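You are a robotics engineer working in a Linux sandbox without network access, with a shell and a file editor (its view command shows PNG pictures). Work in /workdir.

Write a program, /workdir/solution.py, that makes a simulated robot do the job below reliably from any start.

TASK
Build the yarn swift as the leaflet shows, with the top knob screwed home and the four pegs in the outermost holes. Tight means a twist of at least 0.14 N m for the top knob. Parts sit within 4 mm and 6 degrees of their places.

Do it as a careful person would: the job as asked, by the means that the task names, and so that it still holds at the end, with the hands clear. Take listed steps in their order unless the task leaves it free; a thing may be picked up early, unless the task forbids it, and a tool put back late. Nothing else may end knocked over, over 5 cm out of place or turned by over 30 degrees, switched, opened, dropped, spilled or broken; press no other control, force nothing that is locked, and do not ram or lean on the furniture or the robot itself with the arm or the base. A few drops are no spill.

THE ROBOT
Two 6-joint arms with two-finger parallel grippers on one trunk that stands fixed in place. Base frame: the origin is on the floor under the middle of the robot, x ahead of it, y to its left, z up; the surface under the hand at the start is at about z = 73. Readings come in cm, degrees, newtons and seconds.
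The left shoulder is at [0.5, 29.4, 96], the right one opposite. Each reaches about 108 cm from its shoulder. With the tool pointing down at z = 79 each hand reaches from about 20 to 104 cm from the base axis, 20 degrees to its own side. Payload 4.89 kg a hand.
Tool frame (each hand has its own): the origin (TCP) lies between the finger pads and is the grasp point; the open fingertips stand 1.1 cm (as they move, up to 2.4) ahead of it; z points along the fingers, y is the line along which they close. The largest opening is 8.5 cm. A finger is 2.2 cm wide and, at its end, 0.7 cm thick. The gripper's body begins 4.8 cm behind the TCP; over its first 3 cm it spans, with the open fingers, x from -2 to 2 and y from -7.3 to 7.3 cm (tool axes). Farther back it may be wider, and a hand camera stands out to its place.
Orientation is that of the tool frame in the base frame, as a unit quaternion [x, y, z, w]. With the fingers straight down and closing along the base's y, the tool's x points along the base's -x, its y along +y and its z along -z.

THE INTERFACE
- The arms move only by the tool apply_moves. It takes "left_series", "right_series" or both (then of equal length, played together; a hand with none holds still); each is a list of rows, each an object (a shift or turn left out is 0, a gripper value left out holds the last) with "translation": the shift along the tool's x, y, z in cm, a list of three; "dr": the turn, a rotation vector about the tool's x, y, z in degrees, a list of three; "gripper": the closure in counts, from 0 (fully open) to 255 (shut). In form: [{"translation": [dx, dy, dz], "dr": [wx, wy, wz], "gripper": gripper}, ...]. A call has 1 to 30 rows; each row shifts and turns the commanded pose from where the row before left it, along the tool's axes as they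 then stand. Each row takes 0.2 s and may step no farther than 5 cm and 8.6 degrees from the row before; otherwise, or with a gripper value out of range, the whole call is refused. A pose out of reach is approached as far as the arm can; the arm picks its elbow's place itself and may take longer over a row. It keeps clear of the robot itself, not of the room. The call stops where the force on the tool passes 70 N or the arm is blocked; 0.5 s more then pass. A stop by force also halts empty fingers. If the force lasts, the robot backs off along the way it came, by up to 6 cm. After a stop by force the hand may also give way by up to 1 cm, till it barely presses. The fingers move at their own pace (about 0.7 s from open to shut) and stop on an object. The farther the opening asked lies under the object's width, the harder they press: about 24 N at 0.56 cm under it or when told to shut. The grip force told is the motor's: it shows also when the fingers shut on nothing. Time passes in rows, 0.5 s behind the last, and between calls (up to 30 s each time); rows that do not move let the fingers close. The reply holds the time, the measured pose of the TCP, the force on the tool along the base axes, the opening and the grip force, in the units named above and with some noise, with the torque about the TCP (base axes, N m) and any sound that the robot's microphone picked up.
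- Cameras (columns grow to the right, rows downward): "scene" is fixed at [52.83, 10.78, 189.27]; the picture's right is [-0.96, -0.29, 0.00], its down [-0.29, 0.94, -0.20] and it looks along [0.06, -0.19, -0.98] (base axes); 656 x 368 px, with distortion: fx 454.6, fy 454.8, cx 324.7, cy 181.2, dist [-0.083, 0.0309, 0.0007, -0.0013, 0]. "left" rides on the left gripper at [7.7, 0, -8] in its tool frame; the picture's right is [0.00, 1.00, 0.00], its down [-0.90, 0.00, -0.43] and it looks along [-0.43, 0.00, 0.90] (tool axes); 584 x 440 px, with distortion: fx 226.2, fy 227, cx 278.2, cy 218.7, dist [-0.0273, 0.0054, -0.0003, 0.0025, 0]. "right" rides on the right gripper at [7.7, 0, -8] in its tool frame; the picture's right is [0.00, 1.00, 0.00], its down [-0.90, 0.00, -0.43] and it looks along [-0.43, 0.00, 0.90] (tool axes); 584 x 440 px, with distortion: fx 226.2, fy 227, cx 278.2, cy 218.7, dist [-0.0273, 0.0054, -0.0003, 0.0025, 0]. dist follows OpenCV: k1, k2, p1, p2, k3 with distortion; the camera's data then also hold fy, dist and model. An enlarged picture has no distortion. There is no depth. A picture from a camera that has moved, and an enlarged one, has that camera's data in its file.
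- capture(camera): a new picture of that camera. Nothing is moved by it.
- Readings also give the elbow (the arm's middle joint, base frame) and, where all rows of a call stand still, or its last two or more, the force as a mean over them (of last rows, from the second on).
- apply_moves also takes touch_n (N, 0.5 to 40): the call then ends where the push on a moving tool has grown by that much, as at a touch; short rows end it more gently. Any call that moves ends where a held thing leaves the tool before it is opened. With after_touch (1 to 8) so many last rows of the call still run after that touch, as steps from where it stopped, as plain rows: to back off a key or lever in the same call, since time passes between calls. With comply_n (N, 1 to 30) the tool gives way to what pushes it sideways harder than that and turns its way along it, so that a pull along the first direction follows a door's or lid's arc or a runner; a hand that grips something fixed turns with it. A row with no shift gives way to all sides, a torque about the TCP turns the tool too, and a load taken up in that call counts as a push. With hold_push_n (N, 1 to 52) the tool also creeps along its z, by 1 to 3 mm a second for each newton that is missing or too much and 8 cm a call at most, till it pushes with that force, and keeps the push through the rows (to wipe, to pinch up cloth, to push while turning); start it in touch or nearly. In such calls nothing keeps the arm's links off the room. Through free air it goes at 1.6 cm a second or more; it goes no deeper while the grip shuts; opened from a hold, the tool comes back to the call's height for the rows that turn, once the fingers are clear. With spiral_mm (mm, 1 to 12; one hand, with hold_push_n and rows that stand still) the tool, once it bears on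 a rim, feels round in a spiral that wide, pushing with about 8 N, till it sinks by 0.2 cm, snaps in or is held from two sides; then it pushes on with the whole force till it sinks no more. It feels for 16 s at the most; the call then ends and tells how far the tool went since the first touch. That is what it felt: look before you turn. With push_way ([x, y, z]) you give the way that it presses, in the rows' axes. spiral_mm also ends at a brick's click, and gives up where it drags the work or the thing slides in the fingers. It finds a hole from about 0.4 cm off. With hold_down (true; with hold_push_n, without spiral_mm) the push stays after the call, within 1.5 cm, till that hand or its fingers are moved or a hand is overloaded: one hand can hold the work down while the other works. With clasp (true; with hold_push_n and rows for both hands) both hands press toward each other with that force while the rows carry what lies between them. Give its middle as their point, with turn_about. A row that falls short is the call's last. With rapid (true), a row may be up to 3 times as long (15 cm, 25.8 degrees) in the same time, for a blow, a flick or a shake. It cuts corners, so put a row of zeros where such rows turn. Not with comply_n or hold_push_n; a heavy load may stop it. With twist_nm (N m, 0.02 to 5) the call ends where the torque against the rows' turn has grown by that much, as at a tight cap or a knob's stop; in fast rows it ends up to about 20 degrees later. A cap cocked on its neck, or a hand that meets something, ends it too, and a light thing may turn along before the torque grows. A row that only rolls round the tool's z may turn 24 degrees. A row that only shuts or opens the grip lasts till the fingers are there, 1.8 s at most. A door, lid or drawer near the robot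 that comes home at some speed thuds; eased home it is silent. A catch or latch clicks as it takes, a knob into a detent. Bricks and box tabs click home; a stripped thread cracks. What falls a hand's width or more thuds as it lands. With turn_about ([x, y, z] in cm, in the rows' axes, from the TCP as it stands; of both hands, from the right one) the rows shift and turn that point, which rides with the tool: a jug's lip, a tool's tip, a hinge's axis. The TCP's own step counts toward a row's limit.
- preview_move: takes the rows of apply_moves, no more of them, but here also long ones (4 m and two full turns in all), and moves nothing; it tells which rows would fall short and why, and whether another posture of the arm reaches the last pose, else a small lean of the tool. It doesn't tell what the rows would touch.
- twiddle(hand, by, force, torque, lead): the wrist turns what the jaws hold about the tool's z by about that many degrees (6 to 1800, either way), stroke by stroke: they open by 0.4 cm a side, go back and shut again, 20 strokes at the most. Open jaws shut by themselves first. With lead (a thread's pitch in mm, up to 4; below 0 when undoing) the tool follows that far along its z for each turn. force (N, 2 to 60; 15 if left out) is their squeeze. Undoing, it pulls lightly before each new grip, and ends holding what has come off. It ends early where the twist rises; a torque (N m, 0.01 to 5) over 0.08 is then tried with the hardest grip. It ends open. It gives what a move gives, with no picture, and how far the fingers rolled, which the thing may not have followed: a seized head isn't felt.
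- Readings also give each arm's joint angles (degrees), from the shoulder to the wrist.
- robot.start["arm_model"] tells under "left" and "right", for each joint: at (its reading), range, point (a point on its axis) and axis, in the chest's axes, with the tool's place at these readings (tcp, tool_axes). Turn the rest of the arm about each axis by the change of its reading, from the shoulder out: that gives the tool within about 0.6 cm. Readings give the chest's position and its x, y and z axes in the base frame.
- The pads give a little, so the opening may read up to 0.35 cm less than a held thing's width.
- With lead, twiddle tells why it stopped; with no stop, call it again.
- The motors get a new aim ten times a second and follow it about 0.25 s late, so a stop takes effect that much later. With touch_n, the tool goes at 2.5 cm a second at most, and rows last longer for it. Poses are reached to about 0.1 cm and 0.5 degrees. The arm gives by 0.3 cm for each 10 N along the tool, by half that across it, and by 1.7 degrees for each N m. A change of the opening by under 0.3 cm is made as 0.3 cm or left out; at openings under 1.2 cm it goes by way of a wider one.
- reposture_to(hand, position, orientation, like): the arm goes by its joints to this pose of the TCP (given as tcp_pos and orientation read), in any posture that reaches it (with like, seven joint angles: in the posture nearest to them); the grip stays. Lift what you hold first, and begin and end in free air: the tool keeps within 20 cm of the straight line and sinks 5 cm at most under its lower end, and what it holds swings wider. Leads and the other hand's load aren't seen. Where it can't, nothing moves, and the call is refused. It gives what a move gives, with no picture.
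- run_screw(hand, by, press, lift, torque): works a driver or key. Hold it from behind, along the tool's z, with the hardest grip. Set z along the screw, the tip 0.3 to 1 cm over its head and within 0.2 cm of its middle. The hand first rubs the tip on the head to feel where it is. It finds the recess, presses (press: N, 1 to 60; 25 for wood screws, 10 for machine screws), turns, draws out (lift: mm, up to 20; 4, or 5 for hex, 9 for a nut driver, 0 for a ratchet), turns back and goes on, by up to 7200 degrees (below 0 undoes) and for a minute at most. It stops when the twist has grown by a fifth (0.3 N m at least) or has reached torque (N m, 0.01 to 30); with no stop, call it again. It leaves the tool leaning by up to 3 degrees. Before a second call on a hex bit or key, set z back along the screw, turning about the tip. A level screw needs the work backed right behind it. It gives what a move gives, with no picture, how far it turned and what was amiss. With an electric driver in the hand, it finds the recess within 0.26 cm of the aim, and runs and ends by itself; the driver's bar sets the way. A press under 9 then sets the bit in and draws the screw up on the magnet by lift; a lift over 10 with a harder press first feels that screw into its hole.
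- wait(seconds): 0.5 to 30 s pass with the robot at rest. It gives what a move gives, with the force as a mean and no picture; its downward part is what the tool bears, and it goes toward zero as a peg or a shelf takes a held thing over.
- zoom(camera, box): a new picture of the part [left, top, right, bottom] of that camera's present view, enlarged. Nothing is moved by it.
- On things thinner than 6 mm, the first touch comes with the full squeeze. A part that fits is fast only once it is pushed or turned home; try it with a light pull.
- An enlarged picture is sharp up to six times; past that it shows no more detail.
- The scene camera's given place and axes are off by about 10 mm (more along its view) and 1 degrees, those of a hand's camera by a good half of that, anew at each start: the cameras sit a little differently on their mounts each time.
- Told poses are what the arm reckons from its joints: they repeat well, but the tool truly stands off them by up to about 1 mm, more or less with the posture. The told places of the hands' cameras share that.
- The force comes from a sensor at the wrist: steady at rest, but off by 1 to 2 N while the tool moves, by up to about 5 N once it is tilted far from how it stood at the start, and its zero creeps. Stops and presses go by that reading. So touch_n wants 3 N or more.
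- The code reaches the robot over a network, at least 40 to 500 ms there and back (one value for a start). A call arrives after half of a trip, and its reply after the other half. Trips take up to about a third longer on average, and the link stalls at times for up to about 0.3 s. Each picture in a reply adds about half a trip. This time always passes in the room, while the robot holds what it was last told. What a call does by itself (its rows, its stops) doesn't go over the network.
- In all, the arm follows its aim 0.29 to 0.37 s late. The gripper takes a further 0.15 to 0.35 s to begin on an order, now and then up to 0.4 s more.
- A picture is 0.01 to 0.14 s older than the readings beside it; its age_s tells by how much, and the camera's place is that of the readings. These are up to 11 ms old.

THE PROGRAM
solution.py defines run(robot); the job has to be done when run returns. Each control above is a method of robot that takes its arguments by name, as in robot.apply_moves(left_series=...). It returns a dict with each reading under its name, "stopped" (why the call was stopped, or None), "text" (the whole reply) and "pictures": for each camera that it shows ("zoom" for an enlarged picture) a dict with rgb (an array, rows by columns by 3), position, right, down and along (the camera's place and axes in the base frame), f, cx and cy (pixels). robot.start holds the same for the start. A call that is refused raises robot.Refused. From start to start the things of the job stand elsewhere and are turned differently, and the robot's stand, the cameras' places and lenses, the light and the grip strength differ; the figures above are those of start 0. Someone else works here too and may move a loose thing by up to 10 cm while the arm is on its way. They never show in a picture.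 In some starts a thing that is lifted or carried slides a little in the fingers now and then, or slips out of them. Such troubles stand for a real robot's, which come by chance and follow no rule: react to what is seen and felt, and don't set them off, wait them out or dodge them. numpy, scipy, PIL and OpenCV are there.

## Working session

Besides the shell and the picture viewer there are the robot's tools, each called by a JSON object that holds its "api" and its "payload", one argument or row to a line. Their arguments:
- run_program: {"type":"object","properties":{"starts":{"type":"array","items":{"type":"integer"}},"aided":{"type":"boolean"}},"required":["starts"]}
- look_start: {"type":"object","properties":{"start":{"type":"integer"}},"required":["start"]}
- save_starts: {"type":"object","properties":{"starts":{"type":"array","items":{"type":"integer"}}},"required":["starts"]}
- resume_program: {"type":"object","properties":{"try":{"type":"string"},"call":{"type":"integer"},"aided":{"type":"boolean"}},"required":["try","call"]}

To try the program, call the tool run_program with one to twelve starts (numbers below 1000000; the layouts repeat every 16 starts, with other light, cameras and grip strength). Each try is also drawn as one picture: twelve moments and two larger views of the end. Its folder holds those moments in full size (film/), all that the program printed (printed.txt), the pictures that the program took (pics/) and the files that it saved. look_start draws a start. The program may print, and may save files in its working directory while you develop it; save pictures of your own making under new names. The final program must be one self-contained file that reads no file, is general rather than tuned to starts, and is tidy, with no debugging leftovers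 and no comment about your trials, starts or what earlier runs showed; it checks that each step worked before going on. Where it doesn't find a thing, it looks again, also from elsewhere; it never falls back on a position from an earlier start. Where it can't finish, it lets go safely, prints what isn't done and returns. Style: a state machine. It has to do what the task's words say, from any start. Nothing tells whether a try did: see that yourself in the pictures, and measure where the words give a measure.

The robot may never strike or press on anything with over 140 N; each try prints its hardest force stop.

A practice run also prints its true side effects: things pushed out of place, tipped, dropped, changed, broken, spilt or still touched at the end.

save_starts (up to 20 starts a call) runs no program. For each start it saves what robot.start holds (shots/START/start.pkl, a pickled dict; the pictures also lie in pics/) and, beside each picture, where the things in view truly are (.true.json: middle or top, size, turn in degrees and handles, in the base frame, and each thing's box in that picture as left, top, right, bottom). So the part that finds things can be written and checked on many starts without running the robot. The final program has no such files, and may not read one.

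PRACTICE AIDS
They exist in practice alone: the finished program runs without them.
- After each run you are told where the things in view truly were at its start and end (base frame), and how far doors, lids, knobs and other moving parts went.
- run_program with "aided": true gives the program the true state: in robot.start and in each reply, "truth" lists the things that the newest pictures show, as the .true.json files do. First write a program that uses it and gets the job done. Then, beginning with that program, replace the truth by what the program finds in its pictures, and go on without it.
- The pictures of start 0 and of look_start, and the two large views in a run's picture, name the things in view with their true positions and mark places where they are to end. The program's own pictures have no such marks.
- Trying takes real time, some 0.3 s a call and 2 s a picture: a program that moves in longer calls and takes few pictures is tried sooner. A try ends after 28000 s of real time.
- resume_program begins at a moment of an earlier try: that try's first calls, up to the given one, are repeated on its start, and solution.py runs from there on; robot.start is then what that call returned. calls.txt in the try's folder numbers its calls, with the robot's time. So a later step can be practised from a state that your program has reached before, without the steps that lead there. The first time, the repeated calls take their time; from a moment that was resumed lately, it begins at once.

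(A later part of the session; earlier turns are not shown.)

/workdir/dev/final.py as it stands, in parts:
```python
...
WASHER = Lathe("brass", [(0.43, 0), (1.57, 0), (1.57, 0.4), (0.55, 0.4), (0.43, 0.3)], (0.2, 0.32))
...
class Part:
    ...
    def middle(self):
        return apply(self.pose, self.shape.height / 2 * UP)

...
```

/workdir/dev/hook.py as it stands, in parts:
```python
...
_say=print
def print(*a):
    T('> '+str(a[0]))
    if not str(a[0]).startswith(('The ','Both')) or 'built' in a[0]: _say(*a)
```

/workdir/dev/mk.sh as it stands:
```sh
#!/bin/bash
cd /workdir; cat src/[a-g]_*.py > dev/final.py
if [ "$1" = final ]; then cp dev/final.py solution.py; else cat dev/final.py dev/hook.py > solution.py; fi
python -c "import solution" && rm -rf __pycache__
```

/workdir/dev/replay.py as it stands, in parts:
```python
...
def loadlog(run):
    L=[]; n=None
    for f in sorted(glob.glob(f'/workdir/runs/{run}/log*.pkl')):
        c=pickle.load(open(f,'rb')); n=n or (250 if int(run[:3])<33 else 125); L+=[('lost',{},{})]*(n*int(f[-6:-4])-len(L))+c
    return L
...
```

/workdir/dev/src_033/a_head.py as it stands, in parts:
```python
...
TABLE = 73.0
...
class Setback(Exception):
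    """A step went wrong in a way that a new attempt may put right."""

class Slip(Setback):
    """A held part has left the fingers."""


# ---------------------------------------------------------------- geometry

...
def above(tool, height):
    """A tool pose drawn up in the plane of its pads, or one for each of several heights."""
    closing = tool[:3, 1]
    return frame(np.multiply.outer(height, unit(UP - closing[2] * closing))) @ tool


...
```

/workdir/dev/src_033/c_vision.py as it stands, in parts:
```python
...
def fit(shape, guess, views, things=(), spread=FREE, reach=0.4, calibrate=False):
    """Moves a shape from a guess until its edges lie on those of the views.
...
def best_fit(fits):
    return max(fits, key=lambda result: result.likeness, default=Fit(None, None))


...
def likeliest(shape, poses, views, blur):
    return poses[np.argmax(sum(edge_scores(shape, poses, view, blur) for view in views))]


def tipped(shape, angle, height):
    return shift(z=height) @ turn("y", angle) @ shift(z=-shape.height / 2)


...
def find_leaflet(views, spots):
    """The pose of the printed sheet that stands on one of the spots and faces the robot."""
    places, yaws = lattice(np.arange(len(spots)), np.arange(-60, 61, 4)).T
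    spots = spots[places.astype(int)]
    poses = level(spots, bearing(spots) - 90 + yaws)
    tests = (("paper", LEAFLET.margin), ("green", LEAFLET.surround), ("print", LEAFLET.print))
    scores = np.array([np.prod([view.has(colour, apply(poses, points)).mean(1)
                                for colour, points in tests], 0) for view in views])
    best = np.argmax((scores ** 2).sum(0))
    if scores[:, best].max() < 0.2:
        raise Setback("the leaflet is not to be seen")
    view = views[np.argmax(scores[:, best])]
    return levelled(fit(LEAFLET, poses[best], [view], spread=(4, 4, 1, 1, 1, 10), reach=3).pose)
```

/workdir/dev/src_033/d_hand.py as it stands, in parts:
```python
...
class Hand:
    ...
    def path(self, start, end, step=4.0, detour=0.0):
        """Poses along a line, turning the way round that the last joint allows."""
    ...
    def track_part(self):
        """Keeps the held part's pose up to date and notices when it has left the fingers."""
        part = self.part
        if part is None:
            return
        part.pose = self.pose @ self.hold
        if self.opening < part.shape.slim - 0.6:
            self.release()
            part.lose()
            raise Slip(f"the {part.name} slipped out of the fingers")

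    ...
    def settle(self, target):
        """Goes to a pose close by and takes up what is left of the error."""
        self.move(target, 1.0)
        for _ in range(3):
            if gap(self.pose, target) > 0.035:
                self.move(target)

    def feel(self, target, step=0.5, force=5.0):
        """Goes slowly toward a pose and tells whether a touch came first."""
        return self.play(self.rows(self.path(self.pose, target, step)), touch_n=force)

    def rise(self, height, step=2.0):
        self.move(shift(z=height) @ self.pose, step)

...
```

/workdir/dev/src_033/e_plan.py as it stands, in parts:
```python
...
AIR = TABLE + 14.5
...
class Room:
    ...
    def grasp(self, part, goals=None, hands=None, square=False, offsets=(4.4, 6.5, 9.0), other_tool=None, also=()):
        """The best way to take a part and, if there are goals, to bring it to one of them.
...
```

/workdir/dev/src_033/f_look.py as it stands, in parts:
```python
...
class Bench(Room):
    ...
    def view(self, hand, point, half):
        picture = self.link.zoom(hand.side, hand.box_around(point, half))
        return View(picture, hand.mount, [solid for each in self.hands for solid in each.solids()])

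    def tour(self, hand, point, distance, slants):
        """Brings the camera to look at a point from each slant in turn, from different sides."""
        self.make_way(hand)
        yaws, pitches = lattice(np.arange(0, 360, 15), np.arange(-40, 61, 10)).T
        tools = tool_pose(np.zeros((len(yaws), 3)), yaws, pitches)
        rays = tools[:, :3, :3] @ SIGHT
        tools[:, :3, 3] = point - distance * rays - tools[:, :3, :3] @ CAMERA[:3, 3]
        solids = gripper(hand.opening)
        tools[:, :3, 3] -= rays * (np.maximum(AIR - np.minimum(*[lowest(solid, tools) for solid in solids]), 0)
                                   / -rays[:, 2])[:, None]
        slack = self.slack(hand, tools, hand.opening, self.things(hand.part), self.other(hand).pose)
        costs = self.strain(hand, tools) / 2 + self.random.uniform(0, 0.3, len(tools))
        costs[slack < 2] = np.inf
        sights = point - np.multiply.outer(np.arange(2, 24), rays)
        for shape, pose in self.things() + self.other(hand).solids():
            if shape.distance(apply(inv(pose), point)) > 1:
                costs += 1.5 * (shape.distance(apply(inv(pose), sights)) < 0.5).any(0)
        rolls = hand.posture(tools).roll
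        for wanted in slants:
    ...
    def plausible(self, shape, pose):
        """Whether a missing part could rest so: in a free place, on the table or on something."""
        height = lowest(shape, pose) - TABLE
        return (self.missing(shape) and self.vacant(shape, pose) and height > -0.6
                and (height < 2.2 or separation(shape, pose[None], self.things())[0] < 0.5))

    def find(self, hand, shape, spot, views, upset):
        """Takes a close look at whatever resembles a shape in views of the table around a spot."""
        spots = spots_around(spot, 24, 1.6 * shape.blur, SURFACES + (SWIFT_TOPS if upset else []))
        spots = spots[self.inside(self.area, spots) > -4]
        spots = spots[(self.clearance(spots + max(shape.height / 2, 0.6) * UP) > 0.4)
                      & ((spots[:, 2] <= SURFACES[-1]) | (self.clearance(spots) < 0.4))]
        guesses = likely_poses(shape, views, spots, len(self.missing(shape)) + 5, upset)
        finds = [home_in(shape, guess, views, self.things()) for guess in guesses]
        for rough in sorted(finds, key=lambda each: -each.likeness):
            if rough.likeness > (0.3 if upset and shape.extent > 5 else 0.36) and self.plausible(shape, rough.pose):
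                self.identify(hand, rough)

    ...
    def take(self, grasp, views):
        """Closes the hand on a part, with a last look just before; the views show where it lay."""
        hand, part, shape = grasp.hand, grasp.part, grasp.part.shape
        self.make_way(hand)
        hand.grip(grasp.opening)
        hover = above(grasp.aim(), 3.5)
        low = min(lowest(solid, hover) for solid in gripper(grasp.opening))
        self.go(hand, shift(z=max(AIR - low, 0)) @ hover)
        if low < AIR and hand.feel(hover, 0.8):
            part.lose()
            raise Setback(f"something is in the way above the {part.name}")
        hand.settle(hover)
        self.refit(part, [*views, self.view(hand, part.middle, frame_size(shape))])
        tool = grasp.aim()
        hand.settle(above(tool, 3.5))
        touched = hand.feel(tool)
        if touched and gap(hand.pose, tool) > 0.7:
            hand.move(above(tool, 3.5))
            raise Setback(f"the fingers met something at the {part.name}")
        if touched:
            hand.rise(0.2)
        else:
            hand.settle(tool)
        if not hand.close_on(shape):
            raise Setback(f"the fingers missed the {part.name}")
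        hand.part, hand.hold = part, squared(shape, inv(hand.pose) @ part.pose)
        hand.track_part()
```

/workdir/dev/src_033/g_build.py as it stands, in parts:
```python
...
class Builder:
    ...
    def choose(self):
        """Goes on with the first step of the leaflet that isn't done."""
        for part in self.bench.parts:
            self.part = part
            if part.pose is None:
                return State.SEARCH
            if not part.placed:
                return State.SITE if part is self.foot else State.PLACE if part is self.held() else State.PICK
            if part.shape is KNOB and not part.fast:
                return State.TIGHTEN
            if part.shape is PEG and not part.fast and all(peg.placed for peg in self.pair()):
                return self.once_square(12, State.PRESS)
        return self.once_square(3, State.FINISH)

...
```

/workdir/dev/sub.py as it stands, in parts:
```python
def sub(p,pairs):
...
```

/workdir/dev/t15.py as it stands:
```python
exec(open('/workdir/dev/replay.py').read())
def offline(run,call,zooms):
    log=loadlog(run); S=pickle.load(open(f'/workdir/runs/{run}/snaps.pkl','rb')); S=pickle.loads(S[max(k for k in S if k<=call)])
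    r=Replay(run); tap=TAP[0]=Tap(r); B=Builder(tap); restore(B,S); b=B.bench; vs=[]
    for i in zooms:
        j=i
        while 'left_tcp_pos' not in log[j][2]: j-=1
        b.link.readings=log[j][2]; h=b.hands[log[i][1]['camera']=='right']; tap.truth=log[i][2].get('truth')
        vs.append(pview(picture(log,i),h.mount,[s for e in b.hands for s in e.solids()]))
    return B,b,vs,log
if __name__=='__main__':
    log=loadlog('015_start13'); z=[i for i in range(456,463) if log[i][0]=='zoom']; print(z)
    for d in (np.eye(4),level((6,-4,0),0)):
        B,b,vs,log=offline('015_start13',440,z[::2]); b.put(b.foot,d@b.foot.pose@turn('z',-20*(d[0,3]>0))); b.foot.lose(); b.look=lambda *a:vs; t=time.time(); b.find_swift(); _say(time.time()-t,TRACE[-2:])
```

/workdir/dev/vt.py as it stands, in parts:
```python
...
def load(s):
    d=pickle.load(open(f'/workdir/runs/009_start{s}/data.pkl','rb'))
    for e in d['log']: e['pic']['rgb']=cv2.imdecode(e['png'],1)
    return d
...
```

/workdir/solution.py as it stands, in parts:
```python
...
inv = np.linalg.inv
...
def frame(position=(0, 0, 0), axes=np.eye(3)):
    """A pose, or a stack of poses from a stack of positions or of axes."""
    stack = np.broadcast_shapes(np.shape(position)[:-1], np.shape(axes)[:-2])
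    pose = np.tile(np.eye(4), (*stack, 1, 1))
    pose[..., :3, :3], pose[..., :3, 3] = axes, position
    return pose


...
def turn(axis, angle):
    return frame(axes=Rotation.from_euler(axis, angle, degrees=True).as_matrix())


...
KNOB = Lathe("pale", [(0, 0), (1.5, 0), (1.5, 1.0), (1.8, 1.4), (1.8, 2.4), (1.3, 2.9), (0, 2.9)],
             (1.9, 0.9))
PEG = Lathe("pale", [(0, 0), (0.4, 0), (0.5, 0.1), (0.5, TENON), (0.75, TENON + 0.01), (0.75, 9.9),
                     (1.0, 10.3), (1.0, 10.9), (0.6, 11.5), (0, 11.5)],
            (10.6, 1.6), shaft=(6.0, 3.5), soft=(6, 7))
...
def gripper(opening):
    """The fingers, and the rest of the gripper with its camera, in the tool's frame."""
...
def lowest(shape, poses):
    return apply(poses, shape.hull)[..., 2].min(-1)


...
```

View /workdir/dev/m.png

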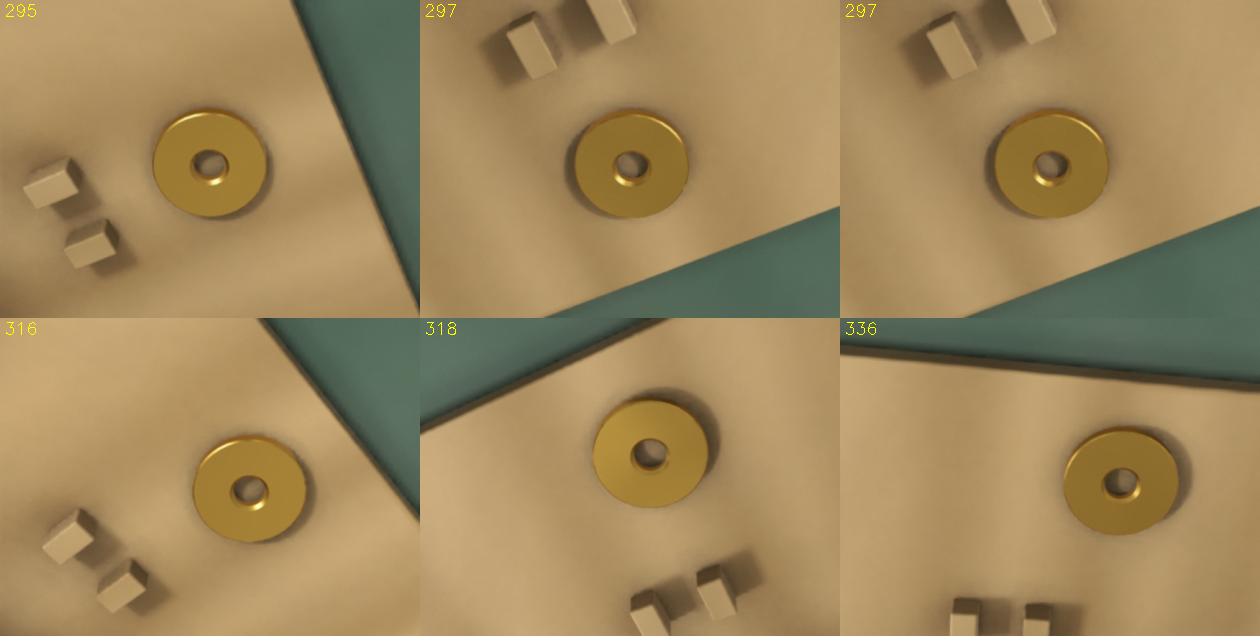

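```bash
cd /workdir && grep -n "Slip" dev/*.py | head; python - <<'EOF'
import sys; sys.path.insert(0,'dev')
from sub import sub
sub('src/f_look.py',[('''        """Closes the hand on a part, with a last look just before; the views show where it lay."""
''','''        """Closes the hand on a part, with a last look just before; the views show where it lay.

        For a washer that lies flat, the fingers go on down until they feel what it lies on.
        """
'''),
('''        touched = hand.feel(tool)
''','''        flat = shape is WASHER and part.middle[2] < TABLE + 1.5
        touched = hand.feel(above(tool, -0.6) if flat else tool, 0.2 if flat else 0.5)
'''),
('''        if touched:
            hand.rise(0.2)
        else:
            hand.settle(tool)
''','''        if not touched:
            hand.settle(tool)
        elif not flat:
            hand.rise(0.2)
''')])
sub('src/a_head.py',[('''class Slip(Setback):
    """A held part has left the fingers."""


''','')])
sub('src/d_hand.py',[('raise Slip(','raise Setback(')])
sub('src/g_build.py',[('''        if part.pose is None:
            raise Setback(f"the {part.name} was not found")
''','''        if part.pose is None:
            self.setbacks[part] += self.PATIENCE // 4
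            raise Setback(f"the {part.name} was not found")
''')])
EOF
sed -n 55,115p src/a_head.py; cat src/c_vision.py
```

```text
dev/final.py:28:class Slip(Setback):
dev/final.py:896:            raise Slip(f"the {part.name} slipped out of the fingers")
    return frame((x, y, z))


def turn(axis, angle):
    return frame(axes=Rotation.from_euler(axis, angle, degrees=True).as_matrix())


def apply(pose, points):
    """Points moved by a pose, or by each of a stack of poses."""
    points = np.asarray(points, float)
    offset = pose[..., None, :3, 3] if points.ndim > 1 else pose[..., :3, 3]
    return points @ np.swapaxes(pose[..., :3, :3], -1, -2) + offset


def bearing(vector):
    return np.degrees(np.arctan2(vector[..., 1], vector[..., 0]))


def heading(pose):
    return bearing(pose[..., :3, 0])


def lean(pose):
    """The angle between a pose's z axis and the vertical."""
    return np.degrees(np.arccos(np.clip(pose[..., 2, 2], -1, 1)))


def level(position, yaw):
    return frame(position) @ turn("z", yaw)


def levelled(pose):
    return level(pose[:3, 3], heading(pose))


def gap(a, b):
    return norm(a[:3, 3] - b[:3, 3])


def tool_pose(position, yaw, pitch=0.0, roll=0.0):
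    """Fingers down, camera side toward yaw; pitch swings the fingertips to that side."""
    angles = np.stack(np.broadcast_arrays(yaw, 180 + roll, pitch), -1)
    return frame(position, Rotation.from_euler("ZXY", angles, degrees=True).as_matrix())


def above(tool, height):
    """A tool pose drawn up in the plane of its pads, or one for each of several heights."""
    closing = tool[:3, 1]
    return frame(np.multiply.outer(height, unit(UP - closing[2] * closing))) @ tool


def tool_angles(pose):
    flipped = Rotation.from_matrix(pose[:3, :3] * [1, -1, -1])
    yaw, roll, pitch = flipped.as_euler("ZXY", degrees=True)
    return np.array([yaw, -pitch, roll])


# ---------------------------------------------------------------- pictures

GREEN = (-0.19, 0.16)


class View:
    """A picture without distortion, the pose of its camera, and the grippers that show in it."""

    def __init__(self, picture, mount=np.eye(4), blockers=()):
        axes = np.column_stack([picture[name] for name in ("right", "down", "along")])
        self.pose = frame(picture["position"], Rotation.from_matrix(axes).as_matrix()) @ mount
        self.focal = picture["f"]
        self.centre = np.array([picture["cx"], picture["cy"]])
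        self.size = np.array(picture["rgb"].shape[1::-1])
        self.blockers = list(blockers)
        self.tones = np.log(cv2.GaussianBlur(picture["rgb"].astype(np.float32), (0, 0), 0.9) + 12)

    def remounted(self, correction):
        view = copy(self)
        view.pose = self.pose @ correction
        return view

    def project(self, points):
        """The pixels and depths of points."""
        local = apply(inv(self.pose), points)
        depth = np.maximum(local[..., 2:], 0.5)
        return self.centre + self.focal * local[..., :2] / depth, depth[..., 0]

    def shows(self, pixels, margin=4):
        return ((pixels > margin) & (pixels < self.size - 1 - margin)).all(-1)

    def sample(self, image, pixels):
        whole = np.clip(np.rint(pixels), 0, self.size - 1).astype(int)
        return image[whole[..., 1], whole[..., 0]]

    def edge_pixels(self, points, ways):
        """Where points on edges appear, the edges' normals there, and the cm per pixel."""
        pixels, depth = self.project(points)
        along = unit(self.project(points + 0.01 * ways)[0] - pixels)
        return pixels, along[..., ::-1] * [1, -1], depth / self.focal

    def hides(self, points, things):
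        """Which points lie behind one of the things or behind a gripper."""
        rays = self.pose[:3, 3] - points
        lengths, ways = norm(rays, axis=1) - 3, unit(rays)
        hidden = np.zeros(len(points), bool)
        for limit, group in ((-0.03, things), (0.1, self.blockers)):
            for shape, pose in group:
                starts, local_ways = apply(inv(pose), points), ways @ pose[:3, :3]
                index = np.flatnonzero(~hidden)
                travel = np.full(len(index), 0.15)
                for _ in range(24):
                    distance = shape.distance(starts[index] + local_ways[index] * travel[:, None])
                    hidden[index[distance < limit]] = True
                    travel = travel + np.maximum(distance, 0.2)
                    going = (distance >= limit) & (travel < lengths[index])
                    index, travel = index[going], travel[going]
                    if len(index) == 0:
                        break
        return hidden

    @cached_property
    def colours(self):
        """A mask for each colour, judged against the table's green to undo the colour cast."""
        hue = -np.diff(self.tones, axis=2)
        table = hue[(hue[..., 1] - hue[..., 0] > 0.22) & (hue[..., 0] < -0.04) & (hue[..., 1] > 0)]
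        red, yellow = np.moveaxis(hue - (np.median(table, 0) if len(table) > 2000 else GREEN), 2, 0)
        paper = (red > 0.1) & (red < 0.3) & (yellow < 0.05)
        light = self.tones.mean(2)
        ink = cv2.morphologyEx(light, cv2.MORPH_BLACKHAT, np.ones((9, 9), np.uint8)) > 0.15
        return {"green": (red < 0.09) & (np.abs(yellow) < 0.11),
                "red": red > 0.44,
                "pale": (red > 0.2) & (red < 0.52) & (yellow > 0.05) & (yellow < 0.4),
                "brass": (red > 0.2) & (red < 0.5) & (yellow > 0.36),
                "paper": paper,
                "print": (cv2.blur(1.0 * ink, (15, 15)) > 0.05) & (cv2.blur(1.0 * paper, (15, 15)) > 0.3)}

    def has(self, colour, points, unseen=False):
        """Which points appear in that colour; those outside the picture count as unseen says."""
        pixels = self.project(points)[0]
        return np.where(self.shows(pixels), self.sample(self.colours[colour], pixels), unseen)

    @cached_property
    def crisp_edges(self):
        """Per pixel, the doubled direction of a sharp edge; soft shadows count for little."""
        dx, dy = (cv2.Sobel(self.tones, -1, *order, scale=1 / 8) for order in ((1, 0), (0, 1)))
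        strength = np.sqrt((dx * dx + dy * dy).sum(2))
        scale = strength ** 2 + (1.5 * cv2.blur(strength, (13, 13))) ** 2 + 0.012 ** 2
        return np.dstack([(dx * dx - dy * dy).sum(2) / scale, 2 * (dx * dy).sum(2) / scale])

    def nearest_edges(self, pixels, normals, reach):
        """The offset along each normal, in pixels, of the likeliest edge, and its clearness."""
        offsets = np.arange(-int(reach) - 7, int(reach) + 8)
        across = pixels[:, None] + normals[:, None] * offsets[:, None]
        along = (normals[:, ::-1] * [1, -1])[:, None]
        profile = np.mean([cv2.remap(self.tones, (across + k * along).astype(np.float32), None,
                                     cv2.INTER_LINEAR, borderMode=cv2.BORDER_REPLICATE)
                           for k in (-3, -1.5, 0, 1.5, 3)], 0)
        slope = norm(np.gradient(profile, axis=1), axis=2)
        ridge = slope - cv2.blur(slope, (11, 1))
        before, here, after = slope[:, 5:-7], slope[:, 6:-6], slope[:, 7:-5]
        clear = np.maximum(ridge[:, 6:-6] - 0.002, 0) * (here >= before) * (here > after)
        clear /= clear + 0.006
        best = np.argmax(clear * np.exp(-(offsets[6:-6] / reach) ** 2), 1)
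        before, here, after, clear = (v[np.arange(len(best)), best] for v in (before, here, after, clear))
        nudge = 0.5 * (before - after) / np.minimum(before - 2 * here + after, -1e-6)
        return offsets[6:-6][best] + np.clip(nudge, -0.5, 0.5), clear


# ---------------------------------------------------------------- fitting shapes to pictures

# How far a guess may be off, along and about the shape's own axes.
FREE = (2.0, 2.0, 2.0, 20.0, 20.0, 20.0)
FLAT = (2.0, 2.0, 0.5, 0.1, 0.1, 20.0)
ROCKING = (2.0, 2.0, 0.05, 1.0, 3.0, 10.0)
PINCHED = (1.0, 0.3, 1.0, 0.5, 10.0, 0.5)
SNUG = (0.1, 0.1, 0.1, 1.0, 1.0, 1.0)
# The quality of a fit that confirms a known pose, and of one that stands by itself.
FAIR, GOOD = 0.4, 0.5


@dataclass
class Fit:
    """A shape's pose; marks tells for each view which edge points were sought and how they matched."""
    shape: Shape
    pose: np.ndarray
    mount: np.ndarray = field(default_factory=frame)
    marks: list = field(default_factory=list)

    @property
    def quality(self):
        return agreement(match for _, match in self.marks)

    @property
    def likeness(self):
        """The quality, with weight on the edges that tell the shape from things like it."""
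        return (self.quality + agreement(match[self.shape.telling(own)] for own, match in self.marks)) / 2


def agreement(matches):
    """The share of edge points that match; few points count for less."""
    matches = np.concatenate([[], *matches])
    return matches.sum() / (len(matches) + 10)


def small_move(step):
    return frame(step[:3], Rotation.from_rotvec(step[3:]).as_matrix())


def visible_edges(shape, pose, view, things):
    edges = shape.fine
    index = np.flatnonzero(edges.facing(apply(inv(pose), view.pose[:3, 3])))
    index = index[view.shows(view.project(apply(pose, edges.point[index]))[0])]
    return index[~view.hides(apply(pose, edges.point[index]), [(shape, pose), *things])]


def fit(shape, guess, views, things=(), spread=FREE, reach=0.4, calibrate=False):
    """Moves a shape from a guess until its edges lie on those of the views.

    Edges are sought as far as reach at first, and the things may hide some.
    With calibrate, the views' common camera mount is corrected as well.
    """
    middle = shift(z=shape.height / 2)
    stiffness = 1 / np.square([*spread[:3], *np.radians(spread[3:]),
                               *[1.0 if calibrate else 1e-5] * 3, *[0.02 if calibrate else 1e-6] * 3])
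    result, total = Fit(shape, guess), np.zeros(12)
    for round_, shrink in enumerate((1, 1, 0.7, 0.5, 0.35, 0.25, 0.15, 0.1, 0.0, 0.0)):
        if round_ % 3 == 0:
            indices = [visible_edges(shape, result.pose, view, things) for view in views]
        matrix, target = np.diag(stiffness), -stiffness * total
        result.marks = []
        for view, index in zip(views, indices):
            if len(index) == 0:
                continue
            own = shape.fine.point[index]
            points = apply(result.pose, own)
            pixels, normals, size = view.edge_pixels(points, shape.fine.way[index] @ result.pose[:3, :3].T)
            span = max(reach * shrink / np.median(size), 0.05 / np.median(size), 2.5)
            offset, clear = view.nearest_edges(pixels, normals, span)
            local = apply(inv(view.pose), points)
            slope = np.column_stack([normals, -(normals * local[:, :2]).sum(1) / local[:, 2]])
            own_slope = slope @ view.pose[:3, :3].T @ result.pose[:3, :3]
            jacobian = np.hstack([own_slope, np.cross(own - middle[:3, 3], own_slope),
                                  -slope, -np.cross(local, slope)])
            weight = clear / (1 + (2.5 * offset / span) ** 2) / (0.03 + size) ** 2
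            weight *= min(1, 80 / len(index))
            matrix += jacobian.T @ (weight[:, None] * jacobian)
            target += jacobian.T @ (weight * offset * size)
            result.marks.append((own, clear * np.exp(-0.5 * (offset / (0.7 + 0.02 / size)) ** 2)))
        step = np.linalg.solve(matrix, target)
        total += step
        result.pose = result.pose @ middle @ small_move(step[:6]) @ inv(middle)
        if calibrate:
            result.mount = result.mount @ small_move(step[6:])
            views = [view.remounted(small_move(step[6:])) for view in views]
    return result


def best_fit(fits):
    return max(fits, key=lambda result: result.likeness, default=Fit(None, None))


# ---------------------------------------------------------------- finding shapes in pictures

SURFACES = [TABLE, TABLE + 0.8, TABLE + 1.6]
SWIFT_TOPS = [TABLE + 2.2, TABLE + 6.6]


def edge_scores(shape, poses, view, blur):
    """For each pose, how well the view's edges, blurred by so many cm, follow the shape's."""
    edges = shape.coarse
    sigma = max(1.0, blur * view.focal / np.median(view.project(poses[:, :3, 3])[1]))
    evidence = cv2.GaussianBlur(view.crisp_edges, (0, 0), min(sigma, 30)) * sigma
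    scores = []
    for chunk in np.array_split(poses, len(poses) // 1500 + 1):
        eyes = np.einsum("nji,nj->ni", chunk[:, :3, :3], view.pose[:3, 3] - chunk[:, :3, 3])
        owner, index = np.nonzero(edges.facing(eyes))
        axes = chunk[owner, :3, :3]
        points = np.einsum("nij,nj->ni", axes, edges.point[index]) + chunk[owner, :3, 3]
        pixels, normals, _ = view.edge_pixels(points, np.einsum("nij,nj->ni", axes, edges.way[index]))
        (nx, ny), (a, b) = normals.T, view.sample(evidence, pixels).T
        value = np.minimum(a * (nx * nx - ny * ny) + b * 2 * nx * ny, 0.8) * view.shows(pixels)
        scores.append(np.bincount(owner, value, len(chunk)) / (np.bincount(owner, None, len(chunk)) + 1))
    return np.concatenate(scores)


def likeliest(shape, poses, views, blur):
    return poses[np.argmax(sum(edge_scores(shape, poses, view, blur) for view in views))]


def tipped(shape, angle, height):
    return shift(z=height) @ turn("y", angle) @ shift(z=-shape.height / 2)


def lying(shape):
    """The pose of a turned part on its side."""
    return tipped(shape, 88, 0.85) if shape is PEG else tipped(shape, 76 if shape is KNOB else 90, shape.radius)


def stances(shape, upset):
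    """The ways in which a shape may rest on a surface; with upset, those after a fall as well."""
    def around(count, angle=360):
        return turn("z", np.linspace(0, angle, count, endpoint=False))

    ways = [around(60, 180) if isinstance(shape, Bar) else around(1)]
    if upset and isinstance(shape, Bar):
        ways += [around(120) @ shift(z=rise) @ turn("y", np.degrees(rise / shape.radius))
                 for rise in (1.2, 2.4)]
        ways += [around(120) @ shift(z=rise) @ rolled(shape, 1).roll for rise in (0, 1.6)]
    elif upset and shape is PEG:
        ways += [around(60) @ lying(shape), around(60) @ tipped(shape, 78, 1.8),
                 around(60) @ tipped(shape, 102, 2.0)]
    elif upset:
        ways += [around(8) @ tipped(shape, 22, shape.height / 2 + 0.3), around(16) @ lying(shape)]
    if upset and shape is KNOB:
        ways += [around(1) @ tipped(shape, 180, shape.height / 2)]
    return np.vstack(ways)


def spots_around(centre, radius, step, heights=SURFACES):
    offsets = np.arange(-radius, radius + 1e-6, step)
    return lattice(centre[0] + offsets, centre[1] + offsets, heights)


def likely_poses(shape, views, spots, count, upset=False, apart=True):
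    """The poses over the spots that suit the views' colours and edges best, the best first.

    They differ in place or, if they need not lie apart, in stance.
    """
    def coloured(probes):
        """Which sets of probes show in the shape's colour, unless an arm of the swift covers them."""
        colours = {shape.colour, "red"} if upset else {shape.colour}
        votes = sum(np.any([view.has(colour, probes, True) for colour in colours], 0).mean(1) > 0.6
                    for view in views)
        seen = sum(view.has(shape.colour, probes).mean(1) for view in views)
        return (votes >= min(len(views), 2)) & (seen > 0.6 * max(len(views) - 1, 1))

    def candidates(way):
        """Poses in one stance; along a long thing that has fallen, few are needed."""
        some = spots
        if upset and shape.extent > 5:
            along = way[:3, 0 if isinstance(shape, Bar) else 2] * [1, 1, 0]
            some = spots[(spots @ along) % (6.4 * shape.blur) < 1.6 * shape.blur]
        return frame(some[coloured(some[:, None] + apply(way, shape.probes))]) @ way

    poses = np.vstack([candidates(way) for way in stances(shape, upset)])
    if len(poses) == 0:
        return []
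    scores = sum(edge_scores(shape, poses, view, shape.blur) for view in views)
    middles, axes = apply(poses, shape.height / 2 * UP), poses[:, :3, 2]
    best = []
    while len(best) < count and scores.max() > 0:
        index = np.argmax(scores)
        best.append(poses[index])
        near = norm(middles - middles[index], axis=1) < min(shape.radius, 3.0) + 0.7
        scores[near & (apart | (axes @ axes[index] > 0.95))] = 0
    return best


def likely_rolls(bar, pose, views):
    """For each eighth of a turn about its length, the likeliest pose of a bar close to a pose."""
    middle = shift(z=bar.height / 2)
    y, z, roll = lattice(*[np.arange(-2.4, 2.5, 0.4)] * 2, (-15, 0, 15)).T
    poses = pose @ middle @ frame(np.column_stack([0 * y, y, z])) @ turn("x", roll)
    return [likeliest(bar, poses @ turn("x", angle) @ inv(middle), views, 0.3)
            for angle in range(0, 360, 45)]


def home_in(shape, guess, views, things=(), reach=0.6):
    """Fits a shape from a rough guess; a long one may lie farther along, and a peg end for end."""
    pose = fit(shape, guess, views, things, reach=reach).pose
    slides = np.arange(-0.6 * shape.extent, 0.6 * shape.extent, 0.15)
    if isinstance(shape, Bar):
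        rows = [pose @ frame(np.outer(slides, (1, 0, 0)))]
    elif shape is PEG and lean(pose) > 20:
        rows = [end @ frame(np.outer(slides, UP)) for end in (pose, pose @ tipped(PEG, 180, PEG.height / 2))]
    else:
        rows = [pose[None]]
    return best_fit(fit(shape, likeliest(shape, row, views, 0.12), views, things, reach=reach / 2) for row in rows)


def find_leaflet(views, spots):
    """The pose of the printed sheet that stands on one of the spots and faces the robot."""
    places, yaws = lattice(np.arange(len(spots)), np.arange(-60, 61, 4)).T
    spots = spots[places.astype(int)]
    poses = level(spots, bearing(spots) - 90 + yaws)
    tests = (("paper", LEAFLET.margin), ("green", LEAFLET.surround), ("print", LEAFLET.print))
    scores = np.array([np.prod([view.has(colour, apply(poses, points)).mean(1)
                                for colour, points in tests], 0) for view in views])
    best = np.argmax((scores ** 2).sum(0))
    if scores[:, best].max() < 0.2:
        raise Setback("the leaflet is not to be seen")
    view = views[np.argmax(scores[:, best])]
    return levelled(fit(LEAFLET, poses[best], [view], spread=(4, 4, 1, 1, 1, 10), reach=3).pose)
```

```bash
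cd /workdir && cat dev/mkres.py; python - <<'EOF'
import json,glob
zs=[]
for f in sorted(glob.glob('shots/*/pics/*scene*.true.json')+glob.glob('shots/*/*.true.json')):
    d=json.load(open(f))
    d=d if isinstance(d,list) else d.get('things',d)
    for t in d:
        if 'washer' in str(t.get('name')): zs.append(t['centre'][2])
print(len(zs),set(zs))
EOF
```

```text
import sys,pickle,zlib,base64,subprocess
run=sys.argv[1]; S=pickle.load(open(f'/workdir/runs/{run}/snaps.pkl','rb')); call=max(k for k in S if k<=int(sys.argv[2])); tr=open(f'/workdir/runs/{run}/trace.txt').read().split('\n'); n=max(int(l.split()[0]) for l in tr if l[:4].strip().isdigit()); print('call',call+len(open(f'/workdir/runs/{run}/calls.txt').readlines())-n)
subprocess.run('/workdir/dev/mk.sh')
open('/workdir/solution.py','a').write('\nimport zlib,base64\nRESUME=zlib.decompress(base64.b64decode(%r))\n'%base64.b64encode(zlib.compress(S[call]))+'\n'.join(sys.argv[3:])+'\n')
36 {74.9}
```

```bash
cd /workdir && grep -n "UNTIL" dev/*.py | head -3; python dev/mkres.py 033_start157 294 UNTIL=4
```

```text
dev/hook.py:82:    u=globals().get('UNTIL')
call 293
```

```bash
cd /workdir && sed -n 76,92p dev/hook.py
```

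```text
    B.survey=lambda: State.CHOOSE
    if globals().get('SEATYAW'): b.arm.seat=b.arm.seat@turn('z',SEATYAW)
    if globals().get('LOSE'): b.parts[LOSE].lose()
_choose=Builder.choose
def _snapping(s):
    SNAPS[len(TAP[0].log)-1]=pickle.dumps(snap(s))
    u=globals().get('UNTIL')
    if u and all(p.placed and (p.fast or p.shape is not KNOB or u==6) for p in s.bench.parts[:u+1]): return State.DONE
    return _choose(s)
Builder.choose=_snapping
def run(robot):
    tap=TAP[0]=Tap(robot); t0=time.process_time(); S=RESUME and pickle.loads(RESUME)
    if S: tap.start=dict(S['readings'],pictures={k:dict(p,rgb=np.zeros(sh,np.uint8)) for k,(p,sh) in S['lens'].items()}); tap.log[0]=('resume',S,_pack(tap.start))
    B=TAP[1:]=[Builder(tap)]; B[0].PATIENCE=globals().get('PAT',B[0].PATIENCE)
    if S: restore(B[0],S)
    try: B[0].run()
    except Exception as e:
```

```bash
cd /workdir && python dev/mkres.py 033_start157 294 UNTIL=3
```

```text
call 293
```

{"api": "resume_program", "payload": {
  "try": "033_start157",
  "call": 293,
  "aided": true
}}

```text
start 157: the program ran to its end; ended at 719 s after 44 calls; force stops 0; side effects: none; picture: runs/034_start157/film.png
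truly, at the start (base frame, cm): swift foot middle [49.0, 50.9, 76.8], turned -141.0 degrees; cross foot middle [45.5, 15.1, 74.9], turned -5.0 degrees; spacer middle [28.1, 10.5, 74.6], turned 83.0 degrees; brass washer middle [43.1, 10.0, 74.9], turned -95.0 degrees; swift arm middle [52.4, 74.5, 75.5], turned 5.0 degrees; swift arm middle [51.9, 81.1, 75.5], turned 5.0 degrees; yarn peg middle [32.1, 5.4, 79.7], turned -95.0 degrees; yarn peg middle [38.1, 4.9, 79.7], turned -95.0 degrees; yarn peg middle [44.1, 4.3, 79.7], turned -95.0 degrees; yarn peg middle [50.1, 3.8, 79.7], turned -95.0 degrees; top knob middle [60.8, -1.3, 74.9], turned 171.0 degrees; parts board middle [45.0, 9.3, 74.3], turned -95.0 degrees
truly, at the end (base frame, cm): swift foot middle [49.0, 55.1, 76.8], turned -116.0 degrees; cross foot middle [49.0, 55.1, 74.1], turned -26.0 degrees; spacer middle [48.9, 55.1, 76.3], turned 75.0 degrees; brass washer middle [48.9, 55.1, 77.6], turned -132.0 degrees; swift arm middle [52.4, 74.5, 75.5], turned 5.0 degrees; swift arm middle [51.9, 81.1, 75.5], turned 5.0 degrees; yarn peg middle [32.4, 4.6, 79.7], turned -94.0 degrees; yarn peg middle [38.4, 4.3, 79.7], turned -93.0 degrees; yarn peg middle [44.4, 3.9, 79.7], turned -94.0 degrees; yarn peg middle [50.3, 3.5, 79.7], turned -94.0 degrees; top knob middle [60.9, -1.3, 74.9], turned 172.0 degrees; parts board middle [52.2, 77.8, 73.8], turned -85.0 degrees; leaflet middle [79.7, 33.4, 86.3], turned -101.0 degrees
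t 718 calls 45 cpu 9
```

```bash
cd /workdir && cut -c1-150 runs/034_start157/trace.txt | head -20; python - <<'EOF'
exec(open('/workdir/dev/t15.py').read().split("if __name__")[0])
log=loadlog('034_start157')
for i in range(12,22):
    r=log[i][2]; _say(i,log[i][0], r.get('left_tcp_pos'), r.get('left_grip_width'), r.get('left_contact_force'), r.get('stopped'))
EOF
```

```text
   4   655   refit washer q0.72 at [43.77 14.23 74.04] y2 l2.1 E[0.07 0.13 0.04] tl0
   7   670    apply l z79.63 F[0.4, -0.3, 0.9] w4.80 
  12   675   refit washer q0.72 at [43.77 14.22 74.03] y4 l2.0 E[0.07 0.12 0.03] tl0
  17   686    apply l z75.99 F[0.2, -0.6, 1.5] w4.80 stopped in row 21 (left hand): the force
  18   688   took washer left ang [164.71 -0.03 1.96] w3.20
  21   690   hold washer q0.70 at [43.88 14.21 77.78] y165 l2.3 E[0.08 0.11 -0.02] tl0 in [-0.11 0.05 2.38]
  21   690 PICK washer -> PLACE
  24   696   hold washer q0.72 at [48.86 55.09 83.78] y138 l3.5 E[0.06 -0.01 -0.12] tl2 in [-0.22 0.02 2.52]
  24   696   refit foot q0.71 at [48.98 55.14 76.81] y63 l0.0 E[-0.02 0.04 0.01] tl0 dy-0.8
  27   698   hold washer q0.73 at [48.99 55.11 83.77] y138 l0.3 E[0.09 -0.09 -0.13] tl3 in [-0.20 0.05 2.50]
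  27   698   refit foot q0.70 at [48.98 55.14 76.82] y63 l0.0 E[-0.02 0.04 0.02] tl0 dy-0.8
  29   698   hold washer q0.73 at [49.00 55.11 83.78] y138 l0.3 E[0.10 -0.09 -0.12] tl3 in [-0.20 0.05 2.50]
  29   698   refit foot q0.70 at [48.98 55.14 76.82] y63 l0.0 E[-0.02 0.04 0.02] tl0 dy-0.8
  32   701   hold washer q0.77 at [49.03 55.20 81.51] y138 l0.2 E[0.13 -0.00 -0.19] tl3 in [-0.20 0.05 2.52]
  32   701   refit foot q0.74 at [48.99 55.14 76.79] y63 l0.0 E[-0.01 0.04 -0.01] tl0 dy-0.8
  35   704   hold washer q0.77 at [48.97 55.12 81.52] y138 l0.3 E[0.07 -0.08 -0.18] tl3 in [-0.19 0.04 2.51]
  35   704   refit foot q0.74 at [48.98 55.15 76.81] y63 l0.0 E[-0.02 0.05 0.01] tl0 dy-0.8
  36   708    apply l z79.83 F[2.0, -1.0, 0.7] w3.20 stopped in row 14 (left hand): the force
  38   712 PLACE washer -> CHECK
  44   718   refit foot q0.71 at [48.92 55.18 76.79] y63 l0.1 E[-0.08 0.08 -0.01] tl0 dy-0.8
12 zoom None None None None
13 apply_moves [43.81, 14.38, 79.64] 4.8 [0.5, -0.1, -0.4] None
14 apply_moves [43.72, 14.47, 79.54] 4.8 [0.2, -0.2, 0.4] None
15 apply_moves [43.77, 14.41, 79.54] 4.8 [0.1, 0.0, 0.6] None
16 apply_moves [43.78, 14.39, 79.63] 4.8 [0.1, -0.1, 0.6] None
17 apply_moves [43.77, 14.24, 75.99] 4.8 [0.2, -0.6, 1.5] stopped in row 21 (left hand): the force on the tool changed by as much as was asked; the commanded pose now lies on the row's line, as far along as the tool got
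18 apply_moves [43.82, 14.26, 76.18] 3.2 [-0.8, 0.7, 5.6] None
19 apply_moves [43.78, 14.27, 79.96] 3.2 [0.1, -0.2, 0.1] None
20 zoom None None None None
21 zoom None None None None
```

```bash
cd /workdir && dev/mk.sh final && wc -l solution.py && awk 'length>110' solution.py | wc -l && awk 'length>112 {print FILENAME": "FNR": "length}' src/*.py; python -m pyflakes solution.py 2>&1 | head; python - <<'EOF'
import ast,re,collections
src=open('/workdir/solution.py').read(); t=ast.parse(src)
words=collections.Counter(re.findall(r'[A-Za-z_]\w*',src))
names=set()
for n in ast.walk(t):
    if isinstance(n,(ast.FunctionDef,ast.ClassDef)): names.add(n.name)
    if isinstance(n,ast.Name) and isinstance(n.ctx,ast.Store): names.add(n.id)
    if isinstance(n,ast.Attribute) and isinstance(n.ctx,ast.Store): names.add(n.attr)
    if isinstance(n,ast.alias): names.add(n.asname or n.name)
print([n for n in names if words[n]<2])
EOF
grep -n -i "truth\|trial\|start [0-9]\|debug\|open(" solution.py; grep -n "#" solution.py; (time timeout 560 python dev/mock.py 8 13) 2>&1 | tail -12
```

```text
2251 solution.py
9
src/c_vision.py: 319: 115
src/e_plan.py: 283: 115
src/f_look.py: 58: 114
src/f_look.py: 75: 114
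src/f_look.py: 189: 116
src/f_look.py: 305: 119
python3.13: No module named pyflakes
[]
28:# ---------------------------------------------------------------- geometry
112:# ---------------------------------------------------------------- shapes
421:# ---------------------------------------------------------------- pictures
530:# ---------------------------------------------------------------- fitting shapes to pictures
532:# How far a guess may be off, along and about the shape's own axes.
538:# The quality of a fit that confirms a known pose, and of one that stands by itself.
623:# ---------------------------------------------------------------- finding shapes in pictures
755:# ---------------------------------------------------------------- the robot
948:# ---------------------------------------------------------------- the parts and the room
1386:        holes = np.maximum(holes, 121 - holes)  # nearer than 27 is as bad as farther than 94
1448:# ---------------------------------------------------------------- looking and handling
1802:# ---------------------------------------------------------------- the job
== 8
The yarn swift is built.
   site 8/-10 fault 10.6->0.0; cro:L p0 s0; spa:L p9 s10; was:L p-9 s9; low:L p-10 s9; upp:L p-10 s9; kno:R* p-15 s21; kno:R p0 s0; TIGHT r 0.3/5.4; peg:L p0 s0; peg:L p0 s0; peg:L p-20 s20; peg:L p0 s0
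   sim 1241s calls 354 pics 206 cpu 45s
== 13
The yarn swift is built.
   site 4/-25 fault 8.5->1.3; cro:L p0 s0; spa:L p-18 s21; was:L p-10 s9; low:L p0 s0; upp:L p0 s0; kno:L p10 s21; TIGHT l 0.3/inf; peg:L p0 s0; peg:L p0 s0; peg:L p0 s0; peg:L p9 s9
   sim 1132s calls 321 pics 198 cpu 26s

real	1m11.394s
user	1m10.798s
sys	0m0.814s
```

```bash
cd /workdir && awk 'length>110 {print FILENAME": "FNR": "$0}' src/*.py
```

```text
src/c_vision.py: 237:     return tipped(shape, 88, 0.85) if shape is PEG else tipped(shape, 76 if shape is KNOB else 90, shape.radius)
src/c_vision.py: 319:     return best_fit(fit(shape, likeliest(shape, row, views, 0.12), views, things, reach=reach / 2) for row in rows)
src/e_plan.py: 283:     def grasp(self, part, goals=None, hands=None, square=False, offsets=(4.4, 6.5, 9.0), other_tool=None, also=()):
src/e_plan.py: 363:         poses = min(permutations([peg.pose for peg in pegs]), key=lambda order: sum(map(stretch, pegs, order)))
src/f_look.py: 32:         tools[:, :3, 3] -= rays * (np.maximum(AIR - np.minimum(*[lowest(solid, tools) for solid in solids]), 0)
src/f_look.py: 58:         return [self.view(hand, point, half) for _ in self.tour(hand, point, distance, slants) for half in halves]
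src/f_look.py: 75:         count, labels, stats, _ = cv2.connectedComponentsWithStats(cv2.dilate(green, np.ones((15, 15), np.uint8)))
src/f_look.py: 189:             if rough.likeness > (0.3 if upset and shape.extent > 5 else 0.36) and self.plausible(shape, rough.pose):
src/f_look.py: 305:             poses = tool @ frame(np.column_stack([x, 0 * x, z])) @ pivot @ turn("y", swing) @ inv(tool @ pivot) @ guess
```

```bash
cd /workdir && python - <<'EOF'
import sys; sys.path.insert(0,'dev')
from sub import sub
sub('src/c_vision.py',[('''    return tipped(shape, 88, 0.85) if shape is PEG else tipped(shape, 76 if shape is KNOB else 90, shape.radius)
''','''    if shape is PEG:
        return tipped(shape, 88, 0.85)
    return tipped(shape, 76 if shape is KNOB else 90, shape.radius)
'''),
('''    return best_fit(fit(shape, likeliest(shape, row, views, 0.12), views, things, reach=reach / 2) for row in rows)
''','''    return best_fit(fit(shape, likeliest(shape, row, views, 0.12), views, things, reach=reach / 2)
                    for row in rows)
''')])
sub('src/e_plan.py',[('''    def grasp(self, part, goals=None, hands=None, square=False, offsets=(4.4, 6.5, 9.0), other_tool=None, also=()):
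''','''    def grasp(self, part, goals=None, hands=None, square=False, offsets=(4.4, 6.5, 9.0),
              other_tool=None, also=()):
'''),
('''        poses = min(permutations([peg.pose for peg in pegs]), key=lambda order: sum(map(stretch, pegs, order)))
''','''        poses = min(permutations([peg.pose for peg in pegs]),
                    key=lambda order: sum(map(stretch, pegs, order)))
''')])
sub('src/f_look.py',[('''        solids = gripper(hand.opening)
        tools[:, :3, 3] -= rays * (np.maximum(AIR - np.minimum(*[lowest(solid, tools) for solid in solids]), 0)
                                   / -rays[:, 2])[:, None]
''','''        low = np.minimum(*[lowest(solid, tools) for solid in gripper(hand.opening)])
        tools[:, :3, 3] -= rays * (np.maximum(AIR - low, 0) / -rays[:, 2])[:, None]
'''),
('''        return [self.view(hand, point, half) for _ in self.tour(hand, point, distance, slants) for half in halves]
''','''        return [self.view(hand, point, half)
                for _ in self.tour(hand, point, distance, slants) for half in halves]
'''),
('''        count, labels, stats, _ = cv2.connectedComponentsWithStats(cv2.dilate(green, np.ones((15, 15), np.uint8)))
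''','''        joined = cv2.dilate(green, np.ones((15, 15), np.uint8))
        count, labels, stats, _ = cv2.connectedComponentsWithStats(joined)
'''),
('''        for rough in sorted(finds, key=lambda each: -each.likeness):
            if rough.likeness > (0.3 if upset and shape.extent > 5 else 0.36) and self.plausible(shape, rough.pose):
''','''        enough = 0.3 if upset and shape.extent > 5 else 0.36
        for rough in sorted(finds, key=lambda each: -each.likeness):
            if rough.likeness > enough and self.plausible(shape, rough.pose):
'''),
('''            poses = tool @ frame(np.column_stack([x, 0 * x, z])) @ pivot @ turn("y", swing) @ inv(tool @ pivot) @ guess
''','''            slides = frame(np.column_stack([x, 0 * x, z]))
            poses = tool @ slides @ pivot @ turn("y", swing) @ inv(tool @ pivot) @ guess
''')])
EOF
dev/mk.sh final && python -c "import ast;ast.parse(open('solution.py').read())" && tail -5 solution.py && (timeout 500 python dev/mock.py 3 | tail -4) && dev/mk.sh final && cp -r src dev/src_035 && cmp solution.py <(cat src/[a-g]_*.py) && echo clean
```

```text
        return State.DONE


def run(robot):
    Builder(robot).run()
== 3
The yarn swift is built.
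   site 3/10 fault 4.9->0.0; cro:L p0 s0; spa:L p-10 s9; was:L p-10 s9; low:L p0 s0; upp:L p9 s9; kno:R p0 s0; TIGHT r 0.3/5.4; peg:L p0 s0; peg:L p0 s0; peg:L p0 s0; peg:L p0 s0
   sim 1200s calls 339 pics 201 cpu 44s
clean
```

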